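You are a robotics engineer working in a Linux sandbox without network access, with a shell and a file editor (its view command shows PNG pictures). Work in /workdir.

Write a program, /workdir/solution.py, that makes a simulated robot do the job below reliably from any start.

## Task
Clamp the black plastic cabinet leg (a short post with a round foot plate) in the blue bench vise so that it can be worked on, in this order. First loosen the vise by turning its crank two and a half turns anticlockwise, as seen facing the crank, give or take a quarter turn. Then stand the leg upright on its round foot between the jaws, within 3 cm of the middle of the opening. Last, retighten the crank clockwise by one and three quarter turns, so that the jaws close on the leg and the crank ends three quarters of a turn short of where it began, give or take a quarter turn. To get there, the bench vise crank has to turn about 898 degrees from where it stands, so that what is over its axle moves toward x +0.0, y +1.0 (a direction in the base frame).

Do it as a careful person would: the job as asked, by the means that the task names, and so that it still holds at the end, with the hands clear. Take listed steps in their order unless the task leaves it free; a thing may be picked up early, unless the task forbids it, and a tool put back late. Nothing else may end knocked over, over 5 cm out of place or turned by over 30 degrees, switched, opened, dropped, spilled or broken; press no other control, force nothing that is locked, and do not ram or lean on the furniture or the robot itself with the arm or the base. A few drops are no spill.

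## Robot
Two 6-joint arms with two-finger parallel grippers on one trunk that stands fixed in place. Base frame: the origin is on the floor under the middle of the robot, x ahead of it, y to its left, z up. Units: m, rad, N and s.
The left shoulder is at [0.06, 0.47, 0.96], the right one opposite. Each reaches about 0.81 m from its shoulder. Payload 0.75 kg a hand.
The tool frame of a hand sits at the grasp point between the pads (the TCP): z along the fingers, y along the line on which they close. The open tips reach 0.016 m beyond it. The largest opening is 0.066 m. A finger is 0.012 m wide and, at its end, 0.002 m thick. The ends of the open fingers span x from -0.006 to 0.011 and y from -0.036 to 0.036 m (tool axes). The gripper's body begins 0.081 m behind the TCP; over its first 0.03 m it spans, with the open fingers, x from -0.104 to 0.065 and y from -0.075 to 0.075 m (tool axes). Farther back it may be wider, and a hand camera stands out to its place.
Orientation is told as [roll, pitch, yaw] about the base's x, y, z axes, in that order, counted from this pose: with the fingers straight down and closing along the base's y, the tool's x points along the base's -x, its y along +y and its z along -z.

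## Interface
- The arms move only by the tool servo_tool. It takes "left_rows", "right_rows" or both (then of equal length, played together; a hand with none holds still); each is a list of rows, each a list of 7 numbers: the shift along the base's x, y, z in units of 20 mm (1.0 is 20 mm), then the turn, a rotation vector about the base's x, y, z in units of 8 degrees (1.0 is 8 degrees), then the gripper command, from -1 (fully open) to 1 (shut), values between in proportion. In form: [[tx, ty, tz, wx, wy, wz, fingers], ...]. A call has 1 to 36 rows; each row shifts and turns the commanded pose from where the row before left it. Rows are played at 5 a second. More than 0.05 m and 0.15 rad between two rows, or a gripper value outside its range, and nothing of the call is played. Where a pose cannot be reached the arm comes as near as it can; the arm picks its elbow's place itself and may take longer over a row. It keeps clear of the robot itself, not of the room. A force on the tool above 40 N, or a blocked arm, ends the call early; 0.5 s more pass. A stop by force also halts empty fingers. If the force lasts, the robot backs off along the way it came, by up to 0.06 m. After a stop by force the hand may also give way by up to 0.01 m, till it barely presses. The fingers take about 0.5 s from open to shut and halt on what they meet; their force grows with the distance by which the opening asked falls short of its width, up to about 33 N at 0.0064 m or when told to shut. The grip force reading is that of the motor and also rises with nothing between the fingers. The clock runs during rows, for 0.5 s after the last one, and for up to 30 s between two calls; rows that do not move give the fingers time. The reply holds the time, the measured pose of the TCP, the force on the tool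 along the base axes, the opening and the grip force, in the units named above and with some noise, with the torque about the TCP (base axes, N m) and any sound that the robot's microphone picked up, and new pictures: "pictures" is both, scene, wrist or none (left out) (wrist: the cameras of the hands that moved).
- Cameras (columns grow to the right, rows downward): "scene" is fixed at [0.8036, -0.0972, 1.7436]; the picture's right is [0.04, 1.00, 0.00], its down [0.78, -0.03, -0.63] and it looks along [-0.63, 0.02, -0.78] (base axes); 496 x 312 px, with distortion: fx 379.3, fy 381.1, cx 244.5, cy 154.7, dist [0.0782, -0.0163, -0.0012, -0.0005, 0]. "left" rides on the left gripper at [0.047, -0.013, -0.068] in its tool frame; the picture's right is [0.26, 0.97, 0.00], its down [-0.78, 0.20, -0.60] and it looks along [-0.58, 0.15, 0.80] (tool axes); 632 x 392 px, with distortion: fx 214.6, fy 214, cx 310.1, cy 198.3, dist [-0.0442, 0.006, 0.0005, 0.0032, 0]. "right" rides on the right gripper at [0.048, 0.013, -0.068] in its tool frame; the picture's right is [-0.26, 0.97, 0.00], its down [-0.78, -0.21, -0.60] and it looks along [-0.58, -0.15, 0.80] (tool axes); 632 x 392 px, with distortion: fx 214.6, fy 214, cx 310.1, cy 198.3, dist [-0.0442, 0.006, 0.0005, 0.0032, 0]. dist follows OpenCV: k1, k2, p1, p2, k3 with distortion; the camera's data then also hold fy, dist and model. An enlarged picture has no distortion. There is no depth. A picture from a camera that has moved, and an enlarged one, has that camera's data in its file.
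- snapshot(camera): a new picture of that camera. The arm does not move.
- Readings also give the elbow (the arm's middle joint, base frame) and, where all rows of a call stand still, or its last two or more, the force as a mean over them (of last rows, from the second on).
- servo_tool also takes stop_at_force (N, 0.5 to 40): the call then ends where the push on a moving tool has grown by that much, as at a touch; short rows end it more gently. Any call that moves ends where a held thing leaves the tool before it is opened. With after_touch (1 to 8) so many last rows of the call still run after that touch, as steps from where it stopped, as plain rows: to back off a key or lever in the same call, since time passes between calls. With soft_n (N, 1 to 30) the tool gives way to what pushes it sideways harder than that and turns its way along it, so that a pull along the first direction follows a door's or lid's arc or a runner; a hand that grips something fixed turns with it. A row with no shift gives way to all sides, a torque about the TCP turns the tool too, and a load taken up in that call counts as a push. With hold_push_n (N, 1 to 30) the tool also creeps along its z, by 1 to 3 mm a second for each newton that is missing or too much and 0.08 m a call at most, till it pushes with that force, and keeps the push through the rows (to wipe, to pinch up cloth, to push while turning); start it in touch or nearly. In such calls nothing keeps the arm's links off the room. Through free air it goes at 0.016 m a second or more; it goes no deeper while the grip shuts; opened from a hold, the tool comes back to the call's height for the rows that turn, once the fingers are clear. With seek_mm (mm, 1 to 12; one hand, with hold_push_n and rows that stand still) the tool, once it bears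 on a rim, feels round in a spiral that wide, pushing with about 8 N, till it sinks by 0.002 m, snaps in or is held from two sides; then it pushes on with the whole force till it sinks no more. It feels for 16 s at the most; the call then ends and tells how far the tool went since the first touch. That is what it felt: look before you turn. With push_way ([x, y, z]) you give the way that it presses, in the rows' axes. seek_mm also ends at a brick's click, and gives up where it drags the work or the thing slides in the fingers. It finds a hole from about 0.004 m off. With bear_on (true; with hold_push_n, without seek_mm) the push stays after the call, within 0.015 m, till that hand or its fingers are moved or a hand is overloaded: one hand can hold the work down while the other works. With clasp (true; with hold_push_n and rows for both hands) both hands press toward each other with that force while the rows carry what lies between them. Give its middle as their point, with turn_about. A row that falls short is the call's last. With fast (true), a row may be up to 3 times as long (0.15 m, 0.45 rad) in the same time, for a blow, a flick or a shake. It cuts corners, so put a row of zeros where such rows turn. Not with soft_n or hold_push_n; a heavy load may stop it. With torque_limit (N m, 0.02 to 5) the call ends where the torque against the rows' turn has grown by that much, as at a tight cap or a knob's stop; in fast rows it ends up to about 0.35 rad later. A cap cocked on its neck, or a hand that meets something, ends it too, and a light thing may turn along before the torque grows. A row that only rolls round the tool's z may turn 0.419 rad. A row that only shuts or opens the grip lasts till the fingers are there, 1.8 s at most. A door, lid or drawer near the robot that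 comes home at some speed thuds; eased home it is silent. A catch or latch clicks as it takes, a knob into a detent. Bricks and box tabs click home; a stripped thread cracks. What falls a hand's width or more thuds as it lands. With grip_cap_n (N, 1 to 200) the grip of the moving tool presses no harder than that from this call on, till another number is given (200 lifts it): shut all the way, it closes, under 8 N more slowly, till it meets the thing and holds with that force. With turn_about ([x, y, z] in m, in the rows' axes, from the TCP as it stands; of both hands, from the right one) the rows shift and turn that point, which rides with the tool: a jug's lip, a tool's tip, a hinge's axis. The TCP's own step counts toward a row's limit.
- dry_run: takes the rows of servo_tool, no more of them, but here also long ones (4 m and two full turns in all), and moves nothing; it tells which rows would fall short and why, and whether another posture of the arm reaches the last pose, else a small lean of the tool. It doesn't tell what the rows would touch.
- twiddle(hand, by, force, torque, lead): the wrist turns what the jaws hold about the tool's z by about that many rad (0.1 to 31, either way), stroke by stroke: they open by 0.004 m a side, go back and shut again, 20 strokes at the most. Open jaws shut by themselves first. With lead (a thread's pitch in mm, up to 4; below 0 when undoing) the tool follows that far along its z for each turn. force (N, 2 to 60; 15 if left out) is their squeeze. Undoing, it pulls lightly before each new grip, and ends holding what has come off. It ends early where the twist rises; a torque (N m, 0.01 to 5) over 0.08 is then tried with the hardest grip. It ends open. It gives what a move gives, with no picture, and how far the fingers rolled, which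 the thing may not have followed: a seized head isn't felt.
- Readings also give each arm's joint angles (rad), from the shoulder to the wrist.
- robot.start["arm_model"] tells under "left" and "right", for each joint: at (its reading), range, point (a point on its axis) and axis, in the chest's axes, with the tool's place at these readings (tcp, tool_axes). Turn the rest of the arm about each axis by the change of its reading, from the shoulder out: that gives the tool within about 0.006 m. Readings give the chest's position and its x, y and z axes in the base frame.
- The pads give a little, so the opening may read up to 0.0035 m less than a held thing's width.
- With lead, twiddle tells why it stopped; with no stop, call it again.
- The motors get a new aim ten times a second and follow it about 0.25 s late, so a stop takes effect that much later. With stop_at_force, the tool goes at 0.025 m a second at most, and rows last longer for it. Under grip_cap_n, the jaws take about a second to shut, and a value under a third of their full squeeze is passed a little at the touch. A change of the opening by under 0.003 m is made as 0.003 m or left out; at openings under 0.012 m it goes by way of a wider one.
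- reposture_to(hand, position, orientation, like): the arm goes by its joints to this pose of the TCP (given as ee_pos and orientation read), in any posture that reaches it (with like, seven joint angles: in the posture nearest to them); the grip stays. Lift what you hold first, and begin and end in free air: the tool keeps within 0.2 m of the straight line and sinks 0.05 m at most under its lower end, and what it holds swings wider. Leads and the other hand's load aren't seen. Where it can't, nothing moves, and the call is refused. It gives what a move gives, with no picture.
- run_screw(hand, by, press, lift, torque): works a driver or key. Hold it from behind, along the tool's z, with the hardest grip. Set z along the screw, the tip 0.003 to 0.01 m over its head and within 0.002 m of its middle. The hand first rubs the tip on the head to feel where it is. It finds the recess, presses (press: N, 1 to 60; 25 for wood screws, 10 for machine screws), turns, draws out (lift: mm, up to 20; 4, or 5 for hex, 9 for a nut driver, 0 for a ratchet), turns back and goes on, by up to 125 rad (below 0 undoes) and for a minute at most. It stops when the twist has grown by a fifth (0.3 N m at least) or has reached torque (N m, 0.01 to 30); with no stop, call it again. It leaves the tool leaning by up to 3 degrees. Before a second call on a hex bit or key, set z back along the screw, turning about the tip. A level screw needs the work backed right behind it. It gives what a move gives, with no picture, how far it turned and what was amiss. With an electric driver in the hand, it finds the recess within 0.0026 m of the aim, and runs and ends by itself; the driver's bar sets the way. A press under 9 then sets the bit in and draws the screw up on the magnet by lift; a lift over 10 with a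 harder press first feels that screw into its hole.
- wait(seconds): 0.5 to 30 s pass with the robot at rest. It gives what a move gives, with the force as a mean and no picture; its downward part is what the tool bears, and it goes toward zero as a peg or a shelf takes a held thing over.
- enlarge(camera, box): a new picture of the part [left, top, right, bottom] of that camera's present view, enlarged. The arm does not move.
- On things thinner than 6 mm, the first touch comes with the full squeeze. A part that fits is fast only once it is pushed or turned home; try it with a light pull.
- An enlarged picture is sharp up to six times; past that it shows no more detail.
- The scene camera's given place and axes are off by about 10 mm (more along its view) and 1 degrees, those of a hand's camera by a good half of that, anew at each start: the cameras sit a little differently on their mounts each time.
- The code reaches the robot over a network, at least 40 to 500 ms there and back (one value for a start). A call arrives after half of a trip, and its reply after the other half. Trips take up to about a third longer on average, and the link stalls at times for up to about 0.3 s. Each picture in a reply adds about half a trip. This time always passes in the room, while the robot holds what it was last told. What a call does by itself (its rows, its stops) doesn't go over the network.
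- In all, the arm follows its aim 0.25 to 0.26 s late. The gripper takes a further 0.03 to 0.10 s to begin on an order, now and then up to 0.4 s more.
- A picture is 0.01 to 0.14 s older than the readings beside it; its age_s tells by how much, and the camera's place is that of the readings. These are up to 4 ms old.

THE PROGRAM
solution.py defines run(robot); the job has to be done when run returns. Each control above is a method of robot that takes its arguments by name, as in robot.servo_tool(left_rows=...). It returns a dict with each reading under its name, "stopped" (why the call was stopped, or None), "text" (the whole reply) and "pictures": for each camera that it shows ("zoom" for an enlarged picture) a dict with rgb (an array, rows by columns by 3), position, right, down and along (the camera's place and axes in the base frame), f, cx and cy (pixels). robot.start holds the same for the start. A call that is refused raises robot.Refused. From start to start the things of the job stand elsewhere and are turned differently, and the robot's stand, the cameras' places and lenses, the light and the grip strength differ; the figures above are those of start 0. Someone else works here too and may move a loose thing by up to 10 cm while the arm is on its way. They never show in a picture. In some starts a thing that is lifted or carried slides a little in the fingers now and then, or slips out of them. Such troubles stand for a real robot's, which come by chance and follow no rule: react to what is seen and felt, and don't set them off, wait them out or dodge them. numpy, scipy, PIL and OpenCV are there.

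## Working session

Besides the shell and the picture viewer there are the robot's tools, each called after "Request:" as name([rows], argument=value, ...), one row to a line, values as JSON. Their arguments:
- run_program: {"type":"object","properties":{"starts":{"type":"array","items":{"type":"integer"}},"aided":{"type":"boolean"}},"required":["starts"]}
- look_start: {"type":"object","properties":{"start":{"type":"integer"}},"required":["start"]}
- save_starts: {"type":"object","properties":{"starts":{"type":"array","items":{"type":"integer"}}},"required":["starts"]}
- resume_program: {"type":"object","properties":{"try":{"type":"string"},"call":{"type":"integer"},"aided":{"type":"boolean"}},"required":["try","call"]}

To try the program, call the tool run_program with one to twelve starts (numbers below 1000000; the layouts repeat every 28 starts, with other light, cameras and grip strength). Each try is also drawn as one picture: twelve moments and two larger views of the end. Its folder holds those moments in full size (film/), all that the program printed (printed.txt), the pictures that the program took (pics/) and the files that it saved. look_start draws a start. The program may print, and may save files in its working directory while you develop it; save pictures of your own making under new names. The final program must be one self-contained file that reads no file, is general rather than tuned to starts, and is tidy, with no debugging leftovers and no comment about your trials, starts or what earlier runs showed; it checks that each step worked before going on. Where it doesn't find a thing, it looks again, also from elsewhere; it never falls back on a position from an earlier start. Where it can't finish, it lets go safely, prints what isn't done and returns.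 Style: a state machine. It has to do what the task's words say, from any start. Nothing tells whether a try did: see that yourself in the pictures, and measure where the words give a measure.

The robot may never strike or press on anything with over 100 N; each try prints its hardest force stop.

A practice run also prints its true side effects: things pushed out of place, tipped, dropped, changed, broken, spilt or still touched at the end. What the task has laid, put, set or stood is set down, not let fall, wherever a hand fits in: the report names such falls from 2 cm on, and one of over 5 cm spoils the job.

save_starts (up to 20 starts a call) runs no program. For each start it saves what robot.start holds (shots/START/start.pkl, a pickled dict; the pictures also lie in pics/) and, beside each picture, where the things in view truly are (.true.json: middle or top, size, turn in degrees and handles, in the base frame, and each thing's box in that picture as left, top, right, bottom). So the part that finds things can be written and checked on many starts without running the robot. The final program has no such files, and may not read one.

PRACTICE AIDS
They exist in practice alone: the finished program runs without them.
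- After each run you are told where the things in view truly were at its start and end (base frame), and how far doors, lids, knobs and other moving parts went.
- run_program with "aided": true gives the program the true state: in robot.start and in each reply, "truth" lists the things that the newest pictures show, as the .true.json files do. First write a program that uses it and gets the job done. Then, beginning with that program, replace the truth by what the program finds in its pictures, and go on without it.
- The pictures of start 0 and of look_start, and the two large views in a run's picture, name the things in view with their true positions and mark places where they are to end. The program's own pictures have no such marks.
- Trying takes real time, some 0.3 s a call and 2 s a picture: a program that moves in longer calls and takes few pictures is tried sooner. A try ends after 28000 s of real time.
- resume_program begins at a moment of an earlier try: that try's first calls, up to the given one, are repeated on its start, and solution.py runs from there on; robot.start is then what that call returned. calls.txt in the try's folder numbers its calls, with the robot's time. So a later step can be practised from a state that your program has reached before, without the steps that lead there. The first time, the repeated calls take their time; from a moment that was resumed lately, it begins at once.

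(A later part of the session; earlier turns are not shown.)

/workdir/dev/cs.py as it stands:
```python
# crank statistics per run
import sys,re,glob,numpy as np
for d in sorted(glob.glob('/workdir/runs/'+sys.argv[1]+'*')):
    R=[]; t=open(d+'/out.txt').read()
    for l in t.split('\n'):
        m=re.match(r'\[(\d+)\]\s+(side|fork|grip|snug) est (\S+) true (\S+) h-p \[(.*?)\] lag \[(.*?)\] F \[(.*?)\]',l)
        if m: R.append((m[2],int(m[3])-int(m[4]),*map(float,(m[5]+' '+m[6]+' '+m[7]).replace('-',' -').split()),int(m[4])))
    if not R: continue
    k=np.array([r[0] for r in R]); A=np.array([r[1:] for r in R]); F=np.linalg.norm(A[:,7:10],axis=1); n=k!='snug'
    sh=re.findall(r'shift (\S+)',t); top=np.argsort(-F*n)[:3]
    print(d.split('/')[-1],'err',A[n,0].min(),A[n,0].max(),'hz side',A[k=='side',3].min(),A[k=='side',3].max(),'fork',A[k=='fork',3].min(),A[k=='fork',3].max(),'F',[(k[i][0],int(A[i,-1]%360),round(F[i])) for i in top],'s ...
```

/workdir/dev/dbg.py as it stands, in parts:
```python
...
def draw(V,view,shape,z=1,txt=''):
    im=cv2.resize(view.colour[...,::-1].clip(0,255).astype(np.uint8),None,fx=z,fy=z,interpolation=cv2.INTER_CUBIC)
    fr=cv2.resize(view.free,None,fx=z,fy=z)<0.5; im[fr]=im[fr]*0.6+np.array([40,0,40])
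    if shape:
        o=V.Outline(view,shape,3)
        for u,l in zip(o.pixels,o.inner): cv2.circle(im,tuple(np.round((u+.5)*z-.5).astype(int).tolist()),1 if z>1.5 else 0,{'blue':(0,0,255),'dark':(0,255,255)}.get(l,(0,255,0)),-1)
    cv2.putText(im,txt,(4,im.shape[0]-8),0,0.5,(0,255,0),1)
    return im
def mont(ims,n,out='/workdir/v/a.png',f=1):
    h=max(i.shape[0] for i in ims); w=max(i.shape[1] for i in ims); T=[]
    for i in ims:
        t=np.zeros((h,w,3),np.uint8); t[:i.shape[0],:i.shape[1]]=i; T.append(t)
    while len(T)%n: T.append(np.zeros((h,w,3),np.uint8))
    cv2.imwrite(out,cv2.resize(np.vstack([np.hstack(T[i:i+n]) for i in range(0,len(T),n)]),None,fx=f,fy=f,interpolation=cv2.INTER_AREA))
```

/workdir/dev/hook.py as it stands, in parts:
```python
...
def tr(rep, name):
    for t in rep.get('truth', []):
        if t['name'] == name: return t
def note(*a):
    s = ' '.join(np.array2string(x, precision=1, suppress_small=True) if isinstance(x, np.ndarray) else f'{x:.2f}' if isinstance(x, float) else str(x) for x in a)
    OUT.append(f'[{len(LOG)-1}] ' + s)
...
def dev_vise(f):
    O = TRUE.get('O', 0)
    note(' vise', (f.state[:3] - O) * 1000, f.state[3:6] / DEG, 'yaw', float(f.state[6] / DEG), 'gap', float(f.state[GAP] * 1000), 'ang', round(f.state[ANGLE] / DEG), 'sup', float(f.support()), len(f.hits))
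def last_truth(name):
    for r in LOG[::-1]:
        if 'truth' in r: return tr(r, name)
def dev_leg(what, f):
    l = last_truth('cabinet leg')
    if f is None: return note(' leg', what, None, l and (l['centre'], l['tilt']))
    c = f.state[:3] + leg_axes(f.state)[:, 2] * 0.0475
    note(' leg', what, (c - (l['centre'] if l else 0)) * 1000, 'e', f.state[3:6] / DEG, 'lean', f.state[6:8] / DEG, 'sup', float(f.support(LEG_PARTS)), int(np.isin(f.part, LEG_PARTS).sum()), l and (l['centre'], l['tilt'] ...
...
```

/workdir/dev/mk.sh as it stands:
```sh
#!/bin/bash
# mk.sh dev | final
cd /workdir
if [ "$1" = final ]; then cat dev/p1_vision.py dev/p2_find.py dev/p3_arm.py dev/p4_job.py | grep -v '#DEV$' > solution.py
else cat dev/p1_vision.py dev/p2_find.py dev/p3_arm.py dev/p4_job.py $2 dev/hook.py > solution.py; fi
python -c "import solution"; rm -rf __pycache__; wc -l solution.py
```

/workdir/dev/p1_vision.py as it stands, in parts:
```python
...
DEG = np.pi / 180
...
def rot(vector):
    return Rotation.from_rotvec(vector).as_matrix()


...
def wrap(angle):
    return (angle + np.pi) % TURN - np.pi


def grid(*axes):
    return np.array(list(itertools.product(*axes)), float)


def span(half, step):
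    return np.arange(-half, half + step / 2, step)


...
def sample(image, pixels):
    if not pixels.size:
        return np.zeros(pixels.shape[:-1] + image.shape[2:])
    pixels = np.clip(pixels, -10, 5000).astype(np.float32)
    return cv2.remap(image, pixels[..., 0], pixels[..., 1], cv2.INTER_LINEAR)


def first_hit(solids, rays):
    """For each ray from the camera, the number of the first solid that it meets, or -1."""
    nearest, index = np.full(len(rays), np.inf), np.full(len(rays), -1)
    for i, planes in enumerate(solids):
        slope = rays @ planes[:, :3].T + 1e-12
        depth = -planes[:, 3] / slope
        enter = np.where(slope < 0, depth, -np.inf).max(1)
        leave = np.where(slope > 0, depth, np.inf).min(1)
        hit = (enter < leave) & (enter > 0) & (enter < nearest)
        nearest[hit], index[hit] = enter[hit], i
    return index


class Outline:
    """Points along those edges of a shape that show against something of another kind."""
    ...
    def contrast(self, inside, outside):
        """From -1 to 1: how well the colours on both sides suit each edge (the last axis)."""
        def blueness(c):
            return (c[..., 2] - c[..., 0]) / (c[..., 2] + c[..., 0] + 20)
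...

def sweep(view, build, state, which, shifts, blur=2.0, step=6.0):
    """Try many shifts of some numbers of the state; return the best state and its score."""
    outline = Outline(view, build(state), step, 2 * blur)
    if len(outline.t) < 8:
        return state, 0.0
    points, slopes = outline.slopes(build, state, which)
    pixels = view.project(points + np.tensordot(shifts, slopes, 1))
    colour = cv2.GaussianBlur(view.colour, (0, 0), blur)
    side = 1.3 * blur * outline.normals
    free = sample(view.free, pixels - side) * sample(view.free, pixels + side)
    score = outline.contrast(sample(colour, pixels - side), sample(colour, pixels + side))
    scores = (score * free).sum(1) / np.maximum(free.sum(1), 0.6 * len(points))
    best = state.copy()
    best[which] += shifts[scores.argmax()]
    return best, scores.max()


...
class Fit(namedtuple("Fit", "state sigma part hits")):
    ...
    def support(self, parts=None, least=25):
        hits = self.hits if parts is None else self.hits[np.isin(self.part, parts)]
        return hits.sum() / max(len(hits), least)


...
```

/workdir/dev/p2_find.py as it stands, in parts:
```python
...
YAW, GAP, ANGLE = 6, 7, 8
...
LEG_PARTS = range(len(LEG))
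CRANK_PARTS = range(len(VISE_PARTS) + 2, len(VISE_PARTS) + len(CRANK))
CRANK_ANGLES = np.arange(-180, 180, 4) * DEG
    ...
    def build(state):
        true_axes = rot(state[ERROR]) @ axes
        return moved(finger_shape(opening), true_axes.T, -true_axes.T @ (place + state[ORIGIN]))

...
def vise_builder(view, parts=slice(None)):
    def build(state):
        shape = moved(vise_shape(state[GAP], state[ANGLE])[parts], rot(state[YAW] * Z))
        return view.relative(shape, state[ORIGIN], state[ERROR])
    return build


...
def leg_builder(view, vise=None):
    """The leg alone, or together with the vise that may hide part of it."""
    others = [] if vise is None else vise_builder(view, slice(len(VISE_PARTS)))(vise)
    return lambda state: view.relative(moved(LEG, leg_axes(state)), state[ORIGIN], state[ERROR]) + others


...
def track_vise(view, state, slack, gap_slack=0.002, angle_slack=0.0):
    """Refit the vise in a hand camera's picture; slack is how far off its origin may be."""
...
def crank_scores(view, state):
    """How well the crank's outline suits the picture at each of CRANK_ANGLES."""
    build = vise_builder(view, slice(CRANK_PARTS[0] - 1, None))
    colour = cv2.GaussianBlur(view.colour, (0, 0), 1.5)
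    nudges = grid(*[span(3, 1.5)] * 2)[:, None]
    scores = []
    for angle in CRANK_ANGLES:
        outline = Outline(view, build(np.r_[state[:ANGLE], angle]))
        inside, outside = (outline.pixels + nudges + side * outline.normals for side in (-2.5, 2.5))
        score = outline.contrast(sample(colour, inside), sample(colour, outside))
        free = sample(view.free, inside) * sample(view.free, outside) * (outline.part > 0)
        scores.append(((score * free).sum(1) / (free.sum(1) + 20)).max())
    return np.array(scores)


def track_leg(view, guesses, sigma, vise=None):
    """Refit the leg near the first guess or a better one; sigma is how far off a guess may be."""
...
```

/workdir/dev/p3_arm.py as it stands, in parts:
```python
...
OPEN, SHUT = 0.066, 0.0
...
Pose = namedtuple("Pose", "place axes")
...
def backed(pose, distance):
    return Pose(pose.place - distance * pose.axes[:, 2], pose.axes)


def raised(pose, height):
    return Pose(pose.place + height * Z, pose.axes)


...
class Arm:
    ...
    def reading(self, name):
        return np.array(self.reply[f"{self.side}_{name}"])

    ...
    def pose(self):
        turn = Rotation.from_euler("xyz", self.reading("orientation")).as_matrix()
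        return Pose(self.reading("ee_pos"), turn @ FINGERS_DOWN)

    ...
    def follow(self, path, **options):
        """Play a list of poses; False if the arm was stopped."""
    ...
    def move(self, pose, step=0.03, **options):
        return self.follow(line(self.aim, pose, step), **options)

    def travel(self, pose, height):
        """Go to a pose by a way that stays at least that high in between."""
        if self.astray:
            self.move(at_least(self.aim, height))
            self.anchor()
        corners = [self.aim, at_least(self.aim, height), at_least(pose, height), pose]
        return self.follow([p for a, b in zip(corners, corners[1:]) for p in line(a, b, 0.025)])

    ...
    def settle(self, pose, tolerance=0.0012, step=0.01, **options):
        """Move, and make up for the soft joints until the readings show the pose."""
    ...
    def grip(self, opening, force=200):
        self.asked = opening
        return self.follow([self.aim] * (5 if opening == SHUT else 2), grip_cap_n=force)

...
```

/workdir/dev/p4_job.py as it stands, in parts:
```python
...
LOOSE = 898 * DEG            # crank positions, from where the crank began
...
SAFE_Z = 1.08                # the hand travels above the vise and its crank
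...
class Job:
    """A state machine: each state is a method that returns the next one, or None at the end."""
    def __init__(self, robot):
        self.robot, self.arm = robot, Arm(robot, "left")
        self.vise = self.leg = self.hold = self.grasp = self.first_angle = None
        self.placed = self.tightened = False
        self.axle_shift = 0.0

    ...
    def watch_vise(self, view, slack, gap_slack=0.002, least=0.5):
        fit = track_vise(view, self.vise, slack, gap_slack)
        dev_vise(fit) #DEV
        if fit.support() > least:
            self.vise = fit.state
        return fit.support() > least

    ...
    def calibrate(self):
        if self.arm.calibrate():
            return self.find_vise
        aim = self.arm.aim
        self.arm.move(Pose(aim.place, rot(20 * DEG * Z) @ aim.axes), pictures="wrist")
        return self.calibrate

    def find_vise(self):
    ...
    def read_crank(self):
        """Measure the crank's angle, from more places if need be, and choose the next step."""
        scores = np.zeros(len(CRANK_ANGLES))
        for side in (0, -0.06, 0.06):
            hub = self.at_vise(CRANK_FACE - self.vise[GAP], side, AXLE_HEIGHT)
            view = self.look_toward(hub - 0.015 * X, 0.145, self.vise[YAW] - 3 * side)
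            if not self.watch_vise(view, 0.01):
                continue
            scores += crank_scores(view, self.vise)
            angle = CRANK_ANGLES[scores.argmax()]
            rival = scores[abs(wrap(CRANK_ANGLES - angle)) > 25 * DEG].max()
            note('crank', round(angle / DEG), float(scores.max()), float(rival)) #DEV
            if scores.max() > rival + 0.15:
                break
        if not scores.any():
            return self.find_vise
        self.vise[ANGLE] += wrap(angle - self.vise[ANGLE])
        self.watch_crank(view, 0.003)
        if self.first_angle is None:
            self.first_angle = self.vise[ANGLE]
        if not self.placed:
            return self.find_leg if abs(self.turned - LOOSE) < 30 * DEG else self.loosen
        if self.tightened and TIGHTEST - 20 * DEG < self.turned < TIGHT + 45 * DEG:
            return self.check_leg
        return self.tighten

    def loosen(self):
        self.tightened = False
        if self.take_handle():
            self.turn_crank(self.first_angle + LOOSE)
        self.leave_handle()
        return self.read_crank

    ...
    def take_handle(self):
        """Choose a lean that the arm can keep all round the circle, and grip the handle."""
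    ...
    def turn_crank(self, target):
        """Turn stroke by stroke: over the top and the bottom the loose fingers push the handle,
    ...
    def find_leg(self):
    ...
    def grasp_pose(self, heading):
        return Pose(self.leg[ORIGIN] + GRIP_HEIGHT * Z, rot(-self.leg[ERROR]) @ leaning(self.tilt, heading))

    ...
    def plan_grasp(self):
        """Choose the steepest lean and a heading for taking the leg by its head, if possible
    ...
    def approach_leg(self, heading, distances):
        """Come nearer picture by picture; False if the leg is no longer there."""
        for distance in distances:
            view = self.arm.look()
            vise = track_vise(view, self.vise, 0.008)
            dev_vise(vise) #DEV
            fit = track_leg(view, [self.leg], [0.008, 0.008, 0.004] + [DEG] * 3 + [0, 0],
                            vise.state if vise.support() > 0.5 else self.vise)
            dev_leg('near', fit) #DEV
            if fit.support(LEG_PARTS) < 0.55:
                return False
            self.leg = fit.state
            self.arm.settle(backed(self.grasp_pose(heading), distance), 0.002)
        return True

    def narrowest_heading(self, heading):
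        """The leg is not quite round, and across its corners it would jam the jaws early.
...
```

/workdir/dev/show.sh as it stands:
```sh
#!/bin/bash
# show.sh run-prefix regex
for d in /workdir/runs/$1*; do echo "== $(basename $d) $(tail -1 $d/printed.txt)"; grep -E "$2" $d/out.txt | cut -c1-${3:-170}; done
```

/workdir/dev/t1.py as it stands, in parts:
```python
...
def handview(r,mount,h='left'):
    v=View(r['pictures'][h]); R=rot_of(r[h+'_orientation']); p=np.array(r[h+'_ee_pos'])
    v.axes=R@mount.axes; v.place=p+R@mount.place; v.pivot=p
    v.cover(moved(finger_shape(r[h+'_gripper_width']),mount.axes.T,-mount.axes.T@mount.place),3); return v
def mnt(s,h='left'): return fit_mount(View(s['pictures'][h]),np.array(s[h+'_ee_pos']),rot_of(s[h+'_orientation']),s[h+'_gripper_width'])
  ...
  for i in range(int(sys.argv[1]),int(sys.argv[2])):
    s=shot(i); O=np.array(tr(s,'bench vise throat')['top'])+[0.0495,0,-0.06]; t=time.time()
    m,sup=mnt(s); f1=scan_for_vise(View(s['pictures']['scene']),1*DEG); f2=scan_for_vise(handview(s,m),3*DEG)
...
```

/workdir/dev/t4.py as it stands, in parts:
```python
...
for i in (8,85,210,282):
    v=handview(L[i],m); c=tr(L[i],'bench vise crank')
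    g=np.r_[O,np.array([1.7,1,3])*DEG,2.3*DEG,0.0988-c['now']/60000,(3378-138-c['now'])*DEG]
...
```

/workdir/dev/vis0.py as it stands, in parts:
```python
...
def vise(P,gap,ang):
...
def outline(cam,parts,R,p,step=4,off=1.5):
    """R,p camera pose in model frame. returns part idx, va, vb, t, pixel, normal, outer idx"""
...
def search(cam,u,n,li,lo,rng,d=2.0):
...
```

```bash
cd /workdir; export OMP_NUM_THREADS=1 OPENBLAS_NUM_THREADS=1; python dev/cs.py 018; dev/show.sh 018 '\] crank -?[0-9]|!!|STATE (lost|find_leg|pick)|grasp|widths|gate|down' 200
```

```text
018_start27 err -8.0 12.0 hz side -12.0 14.0 fork -19.0 2.0 F [('s', 60, 34), ('s', 249, 30), ('s', 239, 27)] snug [115 109 104 100  95  94] [31.] shift ['1.00'] ['-4.46'] !! 0 reads 4 views 4
018_start45 err -4.0 12.0 hz side -8.0 17.0 fork -12.0 5.0 F [('s', 240, 31), ('s', 243, 31), ('s', 65, 28)] snug [120 116 110 104 100  96] [28.] shift ['0.30'] ['-1.22'] !! 0 reads 4 views 5
018_start46 err -4.0 8.0 hz side -9.0 14.0 fork -10.0 9.0 F [('s', 240, 34), ('s', 244, 32), ('s', 68, 29)] snug [116 108 103  98  95] [34.] shift ['0.15'] ['0.93'] !! 0 reads 4 views 4
018_start47 err -6.0 11.0 hz side -7.0 17.0 fork -9.0 7.0 F [('s', 63, 38), ('s', 244, 33), ('s', 249, 31)] snug [108 103  98  95] [38.] shift ['0.70'] ['0.45'] !! 0 reads 4 views 5
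018_start48 err -5.0 11.0 hz side -6.0 19.0 fork -8.0 9.0 F [('s', 67, 38), ('s', 53, 35), ('s', 242, 33)] snug [116 109 104  99  95] [38.] shift ['0.06'] ['1.21'] !! 0 reads 4 views 5
018_start6 err -4.0 11.0 hz side -11.0 12.0 fork -17.0 -0.0 F [('s', 60, 39), ('s', 242, 31), ('s', 255, 28)] snug [119 112 106 101  96  94] [33.] shift ['0.26'] ['-1.74'] !! 0 reads 4 views 7
== 018_start27 Done: the leg is clamped upright in the vise.
[8] crank -140 0.50 0.19
[139] crank 40 0.46 0.28
[139] STATE find_leg
[143] STATE pick_leg
[145] grasp 20 -68 -86 False
[156] STATE find_leg
[160] STATE pick_leg
[162] grasp 20 -83 -86 True
[184] widths [38.1 35.8 38.4] 14.24
[189] STATE find_leg
[193] STATE pick_leg
[195] grasp 20 -83 -86 True
[219] widths [38.1 35.8 38.4] 14.24
[223] STATE find_leg
[227] STATE pick_leg
[229] grasp 20 -83 -86 True
[249] widths [38.1 35.8 38.4] 14.24
[263] gate 0.04 [ 0.9 -1.7  8.6] [ 0.   0.  22.3] true [ -56.5 -118.    84.5] tilt 2 yaw 40.0 w 35.8 F [ -6.   7. -10.]
[287] down [1.8 3.2 1.3] [-0.3 -0.4] true [2.5 3.  0.5] tilt 1 yaw 23.0 w 35.8 F [17. -4. 12.]
[295] crank 40 0.49 0.34
[399] crank 108 0.41 0.24
== 018_start45 Done: the leg is clamped upright in the vise.
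[8] crank -140 0.44 0.19
[126] crank 40 0.46 0.19
[126] STATE find_leg
[130] STATE pick_leg
[132] grasp 55 -49 -91 True
[160] widths [37.9 36.5 36.1] -20.97
[169] gate 0.04 [-0.3 -3.2  3.3] [ 0.   0.  28.7] true [ -65.5 -227.    77.5] tilt 1 yaw 41.0 w 36.0 F [-9.  8. -9.]
[194] down [ 1.   2.7 -0.2] [-0.4 -0.2] true [1.5 3.  0.5] tilt 0 yaw 21.0 w 36.0 F [23. -4.  5.]
[202] crank 40 0.46 0.19
[298] crank 104 0.37 0.28
[301] crank 100 0.76 0.42
== 018_start46 Done: the leg is clamped upright in the vise.
[8] crank -140 0.46 0.19
[124] crank 48 0.52 0.28
[124] STATE find_leg
[128] STATE pick_leg
[130] grasp 50 -45 -88 True
[161] widths [35.9 37.7 37.7] 0.00
[171] gate 0.02 [ 0.2 -0.2 28.8] [ 0.   0.  41.8] true [  -7.5 -206.    95.5] tilt 2 yaw 21.0 w 35.9 F [-24.  22. -15.]
[196] down [1.1 2.8 1. ] [-0.2  0.2] true [1.5 2.  0.5] tilt 0 yaw 23.0 w 35.9 F [1. 1. 4.]
[204] crank 44 0.50 0.28
[300] crank 104 0.41 0.19
== 018_start47 Done: the leg is clamped upright in the vise.
[8] crank -140 0.48 0.23
[130] crank 44 0.54 0.34
[130] STATE find_leg
[134] STATE pick_leg
[136] grasp 20 -59 -89 True
[162] widths [38.5 37.3 36.7] -20.11
[171] gate 0.08 [ 5.4  0.8 12.3] [ 0.   0.  26.3] true [ -87.5 -127.    80.5] tilt 1 yaw 31.0 w 35.9 F [-10.   9. -11.]
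[187] down [0.8 2.9 0.8] [-0.2 -0.1] true [1.5 3.  0.5] tilt 0 yaw 23.0 w 35.9 F [11. -2. 14.]
[195] crank 48 0.51 0.32
[286] crank 104 0.40 0.28
[289] crank 104 0.85 0.39
== 018_start48 Done: the leg is clamped upright in the vise.
[8] crank -136 0.41 0.19
[129] crank 44 0.45 0.25
[129] STATE find_leg
[133] STATE pick_leg
[135] grasp 35 -51 -90 True
[153] widths [35.9 37.7 38.5] 2.19
[163] gate 0.04 [ 3.4 -1.6  3.4] [ 0.   0.  29.1] true [ -61.5 -203.    72.5] tilt 1 yaw 18.0 w 35.9 F [ -4.   6. -10.]
[186] down [0.2 2.6 0.3] [-0.2 -0.1] true [0.5 3.  0.5] tilt 0 yaw 22.0 w 35.9 F [0. 2. 8.]
[194] crank 44 0.49 0.27
[288] crank 108 0.42 0.29
[291] crank 108 0.75 0.40
== 018_start6 Done: the leg is clamped upright in the vise.
[8] crank -140 0.33 0.21
[11] crank -140 0.63 0.46
[135] crank 40 0.53 0.28
[135] STATE find_leg
[139] STATE pick_leg
[141] grasp 20 -53 -88 True
[163] widths [38.4 36.  38.1] 15.82
[171] gate 0.00 [-0.6  0.   9.3] [ 0.  0. 15.] true [ -26.5 -199.    81.5] tilt 1 yaw 29.0 w 36.0 F [-11.  18. -13.]
[189] down [1.3 2.5 0.5] [0.1 0.1] true [2.5 1.  0.5] tilt 0 yaw 23.0 w 36.0 F [ 9. -0. 15.]
[197] crank 44 0.47 0.27
[286] crank -8 0.29 0.23
[289] crank 112 0.53 0.43
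[292] crank 108 0.82 0.55
```

```bash
cd /workdir; sed -n '/\[139\] STATE find_leg/,/\[263\]/p' runs/018_start27/out.txt | cut -c1-190
```

```text
[139] STATE find_leg
[143]  leg scan [1.7 5.9 1.5] e [0.7 1.9 0.8] lean [0. 0.] sup 0.92 49 ([0.48, 0.139, 0.927], 0)
[143] STATE pick_leg
[145] grasp 20 -68 -86 False
[147]  vise [-3.3  2.  -0.5] [-0.7  0.1  0.6] yaw 3.76 gap 58.08 ang 759 sup 0.75 259
[147]  leg near [ 0.8  1.9 -1.4] e [0.6 1.7 0.9] lean [0. 0.] sup 0.86 51 ([0.48, 0.139, 0.927], 0)
[152]  vise [-6.6  0.6 -0.2] [-0.6  0.4  1.6] yaw 3.76 gap 57.26 ang 759 sup 0.90 196
[152]  leg near [ 0.5 -2.6 -1.4] e [0.5 1.6 0.9] lean [0. 0.] sup 0.92 60 ([0.48, 0.139, 0.927], 0)
[155]  vise [ 2.6 15.5  3.3] [1.2 1.9 0.8] yaw 3.76 gap 57.26 ang 759 sup 0.00 1
[155]  leg near [-0.7 -4.7 -0.6] e [0.5 1.2 0.9] lean [0. 0.] sup 0.47 130 ([0.48, 0.139, 0.927], 0)
[156] STATE find_leg
[160]  leg scan [1.4 5.3 1.3] e [0.7 1.9 0.9] lean [0. 0.] sup 0.88 50 ([0.48, 0.139, 0.927], 0)
[160] STATE pick_leg
[162] grasp 20 -83 -86 True
[164]  vise [-4.   2.2 -1.1] [-0.9 -0.1  0.9] yaw 3.76 gap 57.65 ang 759 sup 0.90 215
[164]  leg near [-0.5  3.9 -0.6] e [0.5 1.9 0.9] lean [0. 0.] sup 0.65 54 ([0.48, 0.139, 0.927], 0)
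[167]  vise [ 0.8  9.5 10.1] [1.9 1.5 0.4] yaw 3.76 gap 57.26 ang 759 sup 0.11 53
[167]  leg near [-0.2 -2.4 -2.5] e [0.6 1.5 0.9] lean [0. 0.] sup 0.72 71 ([0.48, 0.139, 0.927], 0)
[170]  vise [ 2.6 15.5  3.3] [1.2 1.9 0.8] yaw 3.76 gap 57.26 ang 759 sup 0.00 0
[170]  leg near [-0.9 -4.2 -1.5] e [0.3 1.  0.9] lean [0. 0.] sup 0.67 111 ([0.48, 0.139, 0.927], 0)
[184] widths [38.1 35.8 38.4] 14.24
[188]  vise [ 2.6 15.5  3.3] [1.2 1.9 0.8] yaw 3.76 gap 57.26 ang 759 sup 0.00 11
[188]  leg near [-0.6 -4.1 -0.5] e [0.1 0.9 0.9] lean [0. 0.] sup 0.52 132 ([0.482, 0.138, 0.927], 0)
[189] STATE find_leg
[193]  leg scan [1.6 5.8 1.3] e [0.7 1.9 0.9] lean [0. 0.] sup 0.92 50 ([0.482, 0.138, 0.927], 0)
[193] STATE pick_leg
[195] grasp 20 -83 -86 True
[197]  vise [-3.9  2.2 -1. ] [-0.9 -0.1  0.8] yaw 3.76 gap 57.67 ang 759 sup 0.89 208
[197]  leg near [-0.6  5.5  0.7] e [0.5 1.7 0.9] lean [0. 0.] sup 0.57 56 ([0.482, 0.138, 0.927], 0)
[199]  vise [2.5 2.7 6.3] [0.7 2.7 4.4] yaw 3.76 gap 57.26 ang 759 sup 0.25 57
[199]  leg near [ 0.1 -2.  -2.4] e [0.5 1.3 0.9] lean [0. 0.] sup 0.75 68 ([0.482, 0.138, 0.927], 0)
[205]  vise [ 2.6 15.5  3.3] [1.2 1.9 0.8] yaw 3.76 gap 57.26 ang 759 sup 0.00 0
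[205]  leg near [-1.2 -3.7 -1.4] e [0.3 1.1 0.9] lean [0. 0.] sup 0.60 105 ([0.482, 0.138, 0.927], 0)
[219] widths [38.1 35.8 38.4] 14.24
[222]  vise [ 2.6 15.5  3.3] [1.2 1.9 0.8] yaw 3.76 gap 57.26 ang 759 sup 0.00 12
[222]  leg near [-0.9 -4.6 -0.5] e [0.1 1.1 0.8] lean [0. 0.] sup 0.54 131 ([0.483, 0.138, 0.927], 0)
[223] STATE find_leg
[227]  leg scan [1.2 5.8 1.5] e [0.7 2.  0.9] lean [0. 0.] sup 0.90 50 ([0.483, 0.138, 0.927], 0)
[227] STATE pick_leg
[229] grasp 20 -83 -86 True
[231]  vise [-3.8  1.8 -1.3] [-0.8 -0.1  0.8] yaw 3.76 gap 57.61 ang 759 sup 0.85 204
[231]  leg near [-1.3  5.1  1. ] e [0.5 1.8 0.9] lean [0. 0.] sup 0.57 56 ([0.483, 0.138, 0.927], 0)
[233]  vise [ 4.6 11.5  8.2] [1.2 2.6 0.9] yaw 3.76 gap 57.26 ang 759 sup 0.18 56
[233]  leg near [ 0.1 -2.3 -2.5] e [0.5 1.3 0.9] lean [0. 0.] sup 0.77 73 ([0.483, 0.138, 0.927], 0)
[237]  vise [ 2.6 15.5  3.3] [1.2 1.9 0.8] yaw 3.76 gap 57.26 ang 759 sup 0.00 0
[237]  leg near [-1.4 -4.5 -1.6] e [0.3 1.  0.9] lean [0. 0.] sup 0.61 108 ([0.483, 0.138, 0.927], 0)
[249] widths [38.1 35.8 38.4] 14.24
[252]  vise [ 2.5 15.9  3.1] [1.2 1.9 0.7] yaw 3.76 gap 57.26 ang 759 sup 0.00 15
[252]  leg near [ 0.1 -4.  -0.4] e [-0.1  0.9  0.8] lean [0. 0.] sup 0.59 132 ([0.484, 0.137, 0.927], 0)
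[260]  leg held [-1.3 -3.6 -1. ] e [1.2 1.9 0.8] lean [2.2 2.2] sup 0.73 97 ([0.484, 0.137, 0.946], 1)
[260] STATE place_leg
[263] gate 0.04 [ 0.9 -1.7  8.6] [ 0.   0.  22.3] true [ -56.5 -118.    84.5] tilt 2 yaw 40.0 w 35.8 F [ -6.   7. -10.]
```

```bash
cd /workdir; export OMP_NUM_THREADS=1 OPENBLAS_NUM_THREADS=1; cat > dev/t9.py <<'E'
from t1 import *
L=pickle.load(open(f'runs/{sys.argv[1]}/log.pkl','rb'))
m,_=mnt(L[0]); ims=[]
for i in map(int,sys.argv[2:]):
    v=handview(L[i],m); l=tr(L[i],'cabinet leg')
    g=np.r_[np.array(l['centre'])-[0,0,0.0475],np.array([0.5,1.5,0.9])*DEG,0,0]
    f=track_leg(v,[g],[0.008,0.008,0.004]+[DEG]*3+[0,0])
    ims.append(draw(V,v,leg_builder(v)(f.state),1.3,f'{i} {f.support(LEG_PARTS):.2f}'))
mont(ims,2)
E
PYTHONPATH=dev python dev/t9.py 018_start27 155 188 197 222
```

```text
Traceback (most recent call last):
  File "/workdir/dev/t9.py", line 1, in <module>
    from t1 import *
  File "/workdir/dev/t1.py", line 1, in <module>
    from dbg import *
  File "/workdir/dev/dbg.py", line 2, in <module>
    import numpy as np,cv2
ModuleNotFoundError: No module named 'cv2'
```

View /workdir/v/a.png

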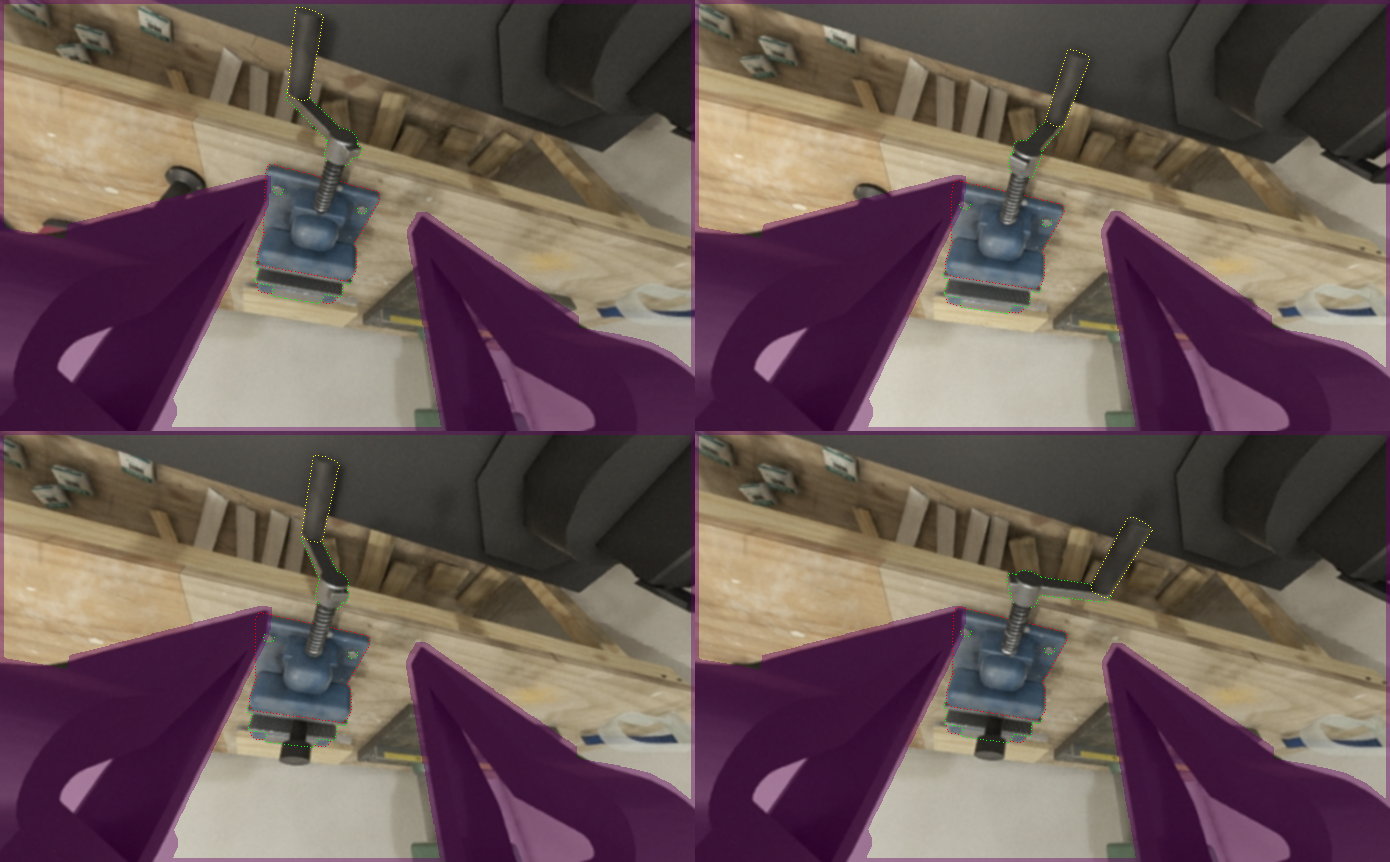

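```bash
cd /workdir; export OMP_NUM_THREADS=1 OPENBLAS_NUM_THREADS=1; python dev/t9.py 018_start27 155 188 197 222
```

```text
(no output)
```

View /workdir/v/a.png

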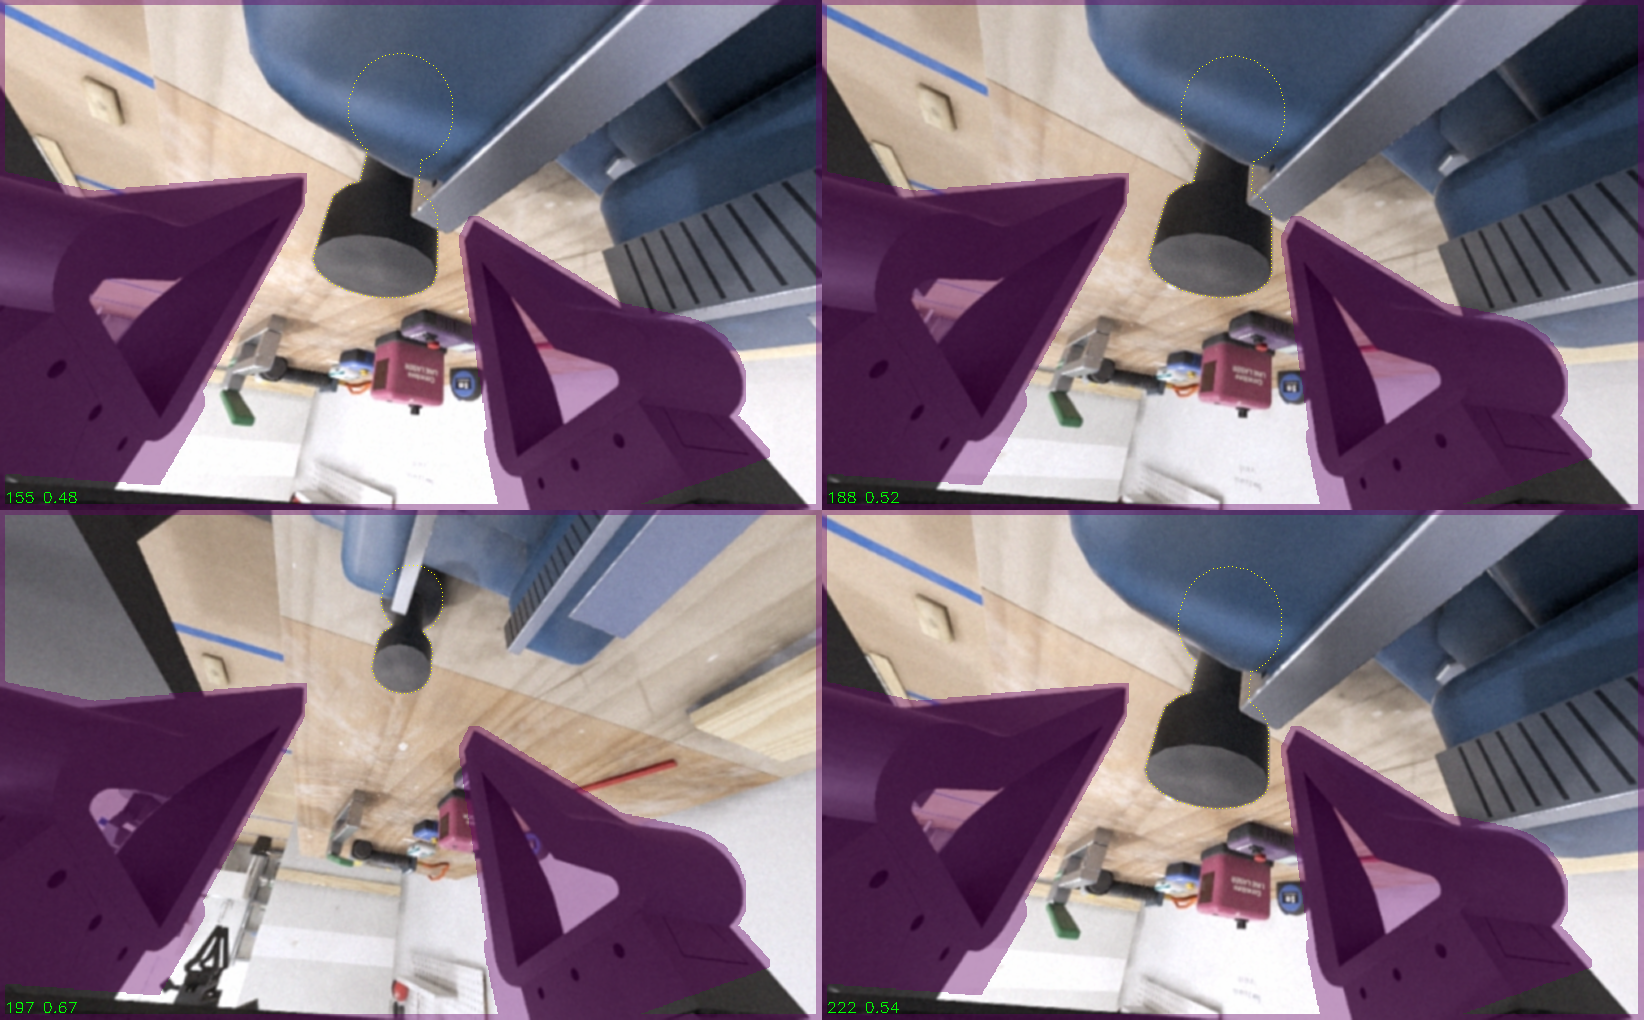

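```bash
cd /workdir; export OMP_NUM_THREADS=1 OPENBLAS_NUM_THREADS=1; cat > dev/c0.py <<'E'
# collect crank views: for each, samples inside/outside per angle
from t1 import *
import re,os
D=[]
for run in sorted(glob.glob('runs/01[3-8]*')):
    if not os.path.exists(run+'/log.pkl'): continue
    t=open(run+'/out.txt').read().split('\n')
    idx=[(int(m[1]),k) for k,l in enumerate(t) for m in [re.match(r'\[(\d+)\] crank -?\d',l)] if m]
    if not idx: continue
    L=pickle.load(open(run+'/log.pkl','rb')); m,_=mnt(L[0]); O=np.array(tr(L[0],'bench vise throat')['top'])+[0.0495,0,-0.06]
    for i,k in idx:
        c=tr(L[i],'bench vise crank')
        if not c: continue
        q=re.search(r'vise \[(.*?)\] \[(.*?)\] yaw (\S+) gap (\S+)',t[k-1]); f=lambda s:np.array(s.replace('-',' -').split(),float)
        st=np.r_[O+f(q[1])/1000,f(q[2])*DEG,float(q[3])*DEG,float(q[4])/1000,0]
        view=handview(L[i],m); build=vise_builder(view, slice(CRANK_PARTS[0]-1,None)); colour=cv2.GaussianBlur(view.colour,(0,0),1.5)
        nudges=grid(*[span(3,1.5)]*2)[:,None]; S=[]
        for a in CRANK_ANGLES:
            o=Outline(view,build(np.r_[st[:ANGLE],a])); ins,out=(o.pixels+nudges+s*o.normals for s in (-2.5,2.5))
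            S.append((sample(colour,ins).astype(np.float16),sample(colour,out).astype(np.float16),(sample(view.free,ins)*sample(view.free,out)).astype(np.float16),o.part,o.inner,o.outer))
        D.append((run[5:],i,wrap((3378-138-c['now'])*DEG),S))
pickle.dump(D,open('/tmp/C0.pkl','wb')); print(len(D))
E
time python dev/c0.py
cat > dev/c1.py <<'E'
from t1 import *
D=pickle.load(open('/tmp/C0.pkl','rb'))
class O_: pass
def bl(c): return (c[...,2]-c[...,0])/(c[...,2]+c[...,0]+20)
def old(i,o,ob): return Outline.contrast(ob,i,o)
def mix(w):
    def f(i,o,ob):
        b=np.clip((bl(i)-bl(o))/0.15,-1,1)
        return np.where(ob.outer=='blue',old(i,o,ob),(1-w)*old(i,o,ob)+w*b)
    return f
def prod(w,k=0.15):
    def f(i,o,ob):
        level=i.sum(-1)+o.sum(-1)+60
        b=np.clip((bl(i)-bl(o))/k,-1,1); d=np.clip((o.sum(-1)-i.sum(-1))/level/0.22,-1,1)
        return np.where(ob.inner=='dark',(1-w)*d+w*b,b)
    return f
for name,fn in [('old',old),('mix.3',mix(.3)),('mix.5',mix(.5)),('mix.7',mix(.7)),('mix1',mix(1)),('p.3',prod(.3)),('p.5',prod(.5))]:
    R=[]
    for run,k,a,S in D:
        sc=[]
        for i,o,fr,part,inner,outer in S:
            ob=O_(); ob.inner,ob.outer=inner,outer; fr=fr.astype(np.float32)*(part>0)
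            sc.append(((fn(i.astype(np.float32),o.astype(np.float32),ob)*fr).sum(1)/(fr.sum(1)+20)).max())
        sc=np.array(sc); near=abs(wrap(CRANK_ANGLES-a))<9*DEG; far=abs(wrap(CRANK_ANGLES-a))>25*DEG
        R.append((sc[near].max(),sc[far].max(),run,k))
    M=np.array([r[0]-r[1] for r in R]); w=np.argsort(M)[:4]
    print(name,np.percentile(M,[0,5,25,50]).round(2),[(R[j][2],R[j][3],round(float(R[j][0]),2),round(float(R[j][1]),2)) for j in w])
E
python dev/c1.py
```

```text
215
old [-0.16 -0.02  0.06  0.17] [('015_start6', 69, 0.15, 0.31), ('013_start6', 112, 0.1, 0.26), ('015_start6', 84, 0.14, 0.27), ('016_start6', 85, 0.14, 0.21)]
mix.3 [-0.08  0.03  0.12  0.22] [('015_start6', 69, 0.13, 0.21), ('015_start6', 84, 0.13, 0.19), ('013_start6', 112, 0.13, 0.17), ('016_start6', 85, 0.16, 0.15)]
mix.5 [0.   0.05 0.16 0.23] [('015_start6', 69, 0.15, 0.15), ('013_start6', 112, 0.15, 0.14), ('015_start6', 84, 0.15, 0.14), ('016_start6', 88, 0.18, 0.17)]
mix.7 [0.02 0.07 0.17 0.23] [('016_start6', 88, 0.18, 0.16), ('013_start6', 269, 0.13, 0.1), ('013_start6', 118, 0.14, 0.1), ('014_start6', 223, 0.13, 0.1)]
mix1 [0.03 0.06 0.15 0.22] [('014_start6', 223, 0.12, 0.09), ('013_start6', 269, 0.12, 0.1), ('017_start6', 242, 0.11, 0.07), ('016_start6', 88, 0.19, 0.15)]
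p.3 [-0.    0.04  0.19  0.26] [('015_start6', 69, 0.17, 0.18), ('015_start6', 84, 0.17, 0.16), ('016_start6', 91, 0.18, 0.16), ('013_start6', 118, 0.17, 0.16)]
p.5 [0.02 0.05 0.2  0.26] [('013_start6', 118, 0.15, 0.12), ('016_start6', 88, 0.18, 0.15), ('017_start6', 242, 0.13, 0.1), ('015_start6', 75, 0.16, 0.12)]
real	0m35.481s
user	0m33.039s
sys	0m3.111s
```

```bash
cd /workdir; export OMP_NUM_THREADS=1 OPENBLAS_NUM_THREADS=1; python - <<'E'
import re
def sub(f,a,b):
    t=open(f).read(); assert t.count(a)==1,(f,a,t.count(a)); open(f,'w').write(t.replace(a,b))
p1,p2,p4='dev/p1_vision.py','dev/p2_find.py','dev/p4_job.py'
sub(p1,'''def first_hit(solids, rays):''','''def bluer(inside, outside):
    """From -1 to 1: how much bluer one colour is than another. Grey is bluer than wood."""
    a, b = ((c[..., 2] - c[..., 0]) / (c[..., 2] + c[..., 0] + 20) for c in (inside, outside))
    return np.clip((a - b) / 0.17, -1, 1)


def darker(inside, outside):
    a, b = inside.sum(-1), outside.sum(-1)
    return np.clip((b - a) / (a + b + 60) / 0.22, -1, 1)


def first_hit(solids, rays):''')
t=open(p1).read(); i=t.index('        def blueness(c):'); j=t.index('def sweep(')
t=t[:i]+'''        blue, dark = bluer(inside, outside), darker(inside, outside)
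        unlike = abs(outside - inside).sum(-1) / ((outside + inside).sum(-1) + 60) / 0.3
        score = np.where(self.inner == "blue", blue, np.minimum(unlike, 1))
        score = np.where(self.outer == "blue", -blue, score)
        dark = np.where(self.outer == "blue", np.maximum(dark, -blue), dark)
        return np.where(self.inner == "dark", dark, score)


'''+t[j:]; open(p1,'w').write(t)
sub(p2,'''        score = outline.contrast(sample(colour, inside), sample(colour, outside))
''','''        sides = sample(colour, inside), sample(colour, outside)
        score = np.where(outline.inner == "dark", (darker(*sides) + bluer(*sides)) / 2, bluer(*sides))
''')
sub(p4,'''        scores = np.zeros(len(CRANK_ANGLES))
        for side''','''        expected = abs(wrap(CRANK_ANGLES - self.vise[ANGLE])) < 45 * DEG
        scores, angle = 0.1 * expected * self.cranked, None
        for side''')
sub(p4,'''        if not scores.any():
''','''        if angle is None:
''')
sub(p4,'''        if self.first_angle is None:
''','''        if not self.cranked:
''')
sub(p4,'''        if self.take_handle():
            self.turn_crank(self.first_angle + LOOSE)''','''        if self.take_handle():
            self.cranked = True
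            self.turn_crank(self.first_angle + LOOSE)''')
sub(p4,'self.placed = self.tightened = False','self.cranked = self.placed = self.tightened = False')
sub(p4,'''            vise = track_vise(view, self.vise, 0.008)
            dev_vise(vise) #DEV
            fit = track_leg(view, [self.leg], [0.008, 0.008, 0.004] + [DEG] * 3 + [0, 0],
                            vise.state if vise.support() > 0.5 else self.vise)
            dev_leg('near', fit) #DEV
            if fit.support(LEG_PARTS) < 0.55:''','''            self.watch_vise(view, 0.008, 0.0005)
            fit = track_leg(view, [self.leg], [0.008, 0.008, 0.004] + [DEG] * 3 + [0, 0], self.vise)
            dev_leg('near', fit) #DEV
            if max(fit.support(LEG_PARTS), fit.support(LEG_PARTS[-1:], 40) - 0.2) < 0.55:''')
sub(p4,'''        if fit.support() > least:
            self.vise = fit.state
        return fit.support() > least''','''        seen = fit.support(least=100) > least
        if seen:
            self.vise = fit.state
        return seen''')
E
cat dev/ik.py | head -40; python - <<'E'
import pickle
s=pickle.load(open('/workdir/shots/0/start.pkl','rb')); import numpy as np
print(np.degrees(s['arm_model']['left']['range']).round())
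E
grep -h " vise " runs/018*/out.txt | awk '{print $NF}' | sort -n | uniq -c | awk '$2<140' | tr '\n' ';' | tr -s ' '
cat > dev/x3.py <<'E'

def _exp(self):
    self.calibrate(); self.find_vise(); self.vise[GAP]=0.0425; self.vise[ANGLE]=-138*DEG; self.find_leg()
    arm=self.arm; self.slot_heading=lambda: -np.pi/2
    heading, roomy = self.plan_grasp()
    arm.travel(backed(self.grasp_pose(heading), 0.11), SAFE_Z)
    self.approach_leg(heading, (0.045, 0, 0))
    heading = self.narrowest_heading(heading)
    arm.settle(self.grasp_pose(heading), 0.002)
    def rep(s):
        l=last_truth('cabinet leg'); note(s, l['centre'], l['tilt'], arm.opening*1000, float(arm.reading('finger_force')), arm.pose.place*1000)
    note('MARK', self.tilt/DEG, heading/DEG)
    p0=self.grasp_pose(heading)
    for f in (4,2,1):
        arm.settle(p0,0.002)
        arm.grip(SHUT,f); arm.follow([arm.aim]*8,pictures='wrist'); rep(f'grip {f}')
        a0=arm.aim
        arm.move(raised(a0,0.04),0.007,pictures='wrist'); rep('lift')
        up=arm.aim
        for d in (20,40):
            arm.move(Pose(up.place, up.axes@rot(d*DEG*Y)),pictures='wrist'); rep(f'tilt {d} {np.degrees(np.arccos(-arm.pose.axes[2,2])):.0f}')
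        arm.move(up,pictures='wrist'); rep('back')
        arm.move(a0,0.007,pictures='wrist'); rep('down'); arm.grip(OPEN)
Job.run=_exp
E
dev/mk.sh dev dev/x3.py
```

```text
from dbg import *
from scipy.spatial.transform import Rotation as Rot
from base import R0
rv=lambda v: Rot.from_rotvec(v).as_matrix()
X,Y,Z=np.eye(3); D=np.pi/180
S=np.array([0.06,0.47,0.96])
def ik(p,R):
    w=p-0.2*R[:,2]-S; h=np.arctan2(w[1],w[0]); r=np.hypot(w[0],w[1]); d=np.linalg.norm(w)
    a,b=0.306,0.30
    if d>a+b: return np.full(6,np.nan)
    e=np.arccos((d*d-a*a-b*b)/(2*a*b)); up=np.arctan2(r,w[2])-np.arctan2(b*np.sin(e),a+b*np.cos(e))
    q2=up-0.196; q4=up+e-q2
    F=rv(h*Z)@rv((up+e)*Y)   # z along forearm
    M=F.T@R; z=M[:,2]
    q6=np.arccos(z[2]); q5=-np.arctan2(z[1],z[0])
    N=(rv(-q5*Z)@rv(q6*Y)).T@M; q7=-np.arctan2(N[1,0],N[0,0])
    return np.degrees([-h,q2,q4,q5,q6,q7])
def lean(t,h): return rv(h*D*Z)@rv(-t*D*Y)@R0
if __name__=='__main__':
    s=shot(0); from base import rot_of
    print(ik(np.array(s['left_ee_pos']),rot_of(s['left_orientation'])),np.degrees(s['left_joint angles']))
    L=pickle.load(open('runs/009_start8/log.pkl','rb'))
    for k in (13,19): s=L[k]; print(ik(np.array(s['left_ee_pos']),rot_of(s['left_orientation'])).round(),np.degrees(s['left_joint angles']).round())
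    for T in [(0.38,0.25),(0.43,0.2),(0.43,0.25),(0.48,0.3),(0.53,0.2)]:
      print(T)
      for tilt in (20,35,50):
        for sw in (-30,-15,0,15,30):
            Q=np.array([ik(np.array([T[0]-0.164-0.05-dx,T[1]+0.08*np.sin(a),0.93+0.08*np.cos(a)]),rv(-sw*D*X)@lean(tilt,0)) for a in np.arange(0,360,10)*D for dx in (0,0.015)])
            print('  ',tilt,sw,Q.min(0).round(),Q.max(0).round())
[[-175.  175.]
 [-104.   70.]
 [   0.    0.]
 [   2.  178.]
 [-175.  175.]
 [-105.  126.]
 [-175.  175.]]
 15 0; 1 1; 1 11; 2 12; 1 15; 1 31; 1 37; 1 41; 1 42; 1 53; 1 55; 1 56; 1 57; 1 67; 1 104; 1 112; 1 116; 1 126; 1 131; 1 134; 1 135; 2 137; 1 138;1204 solution.py
```

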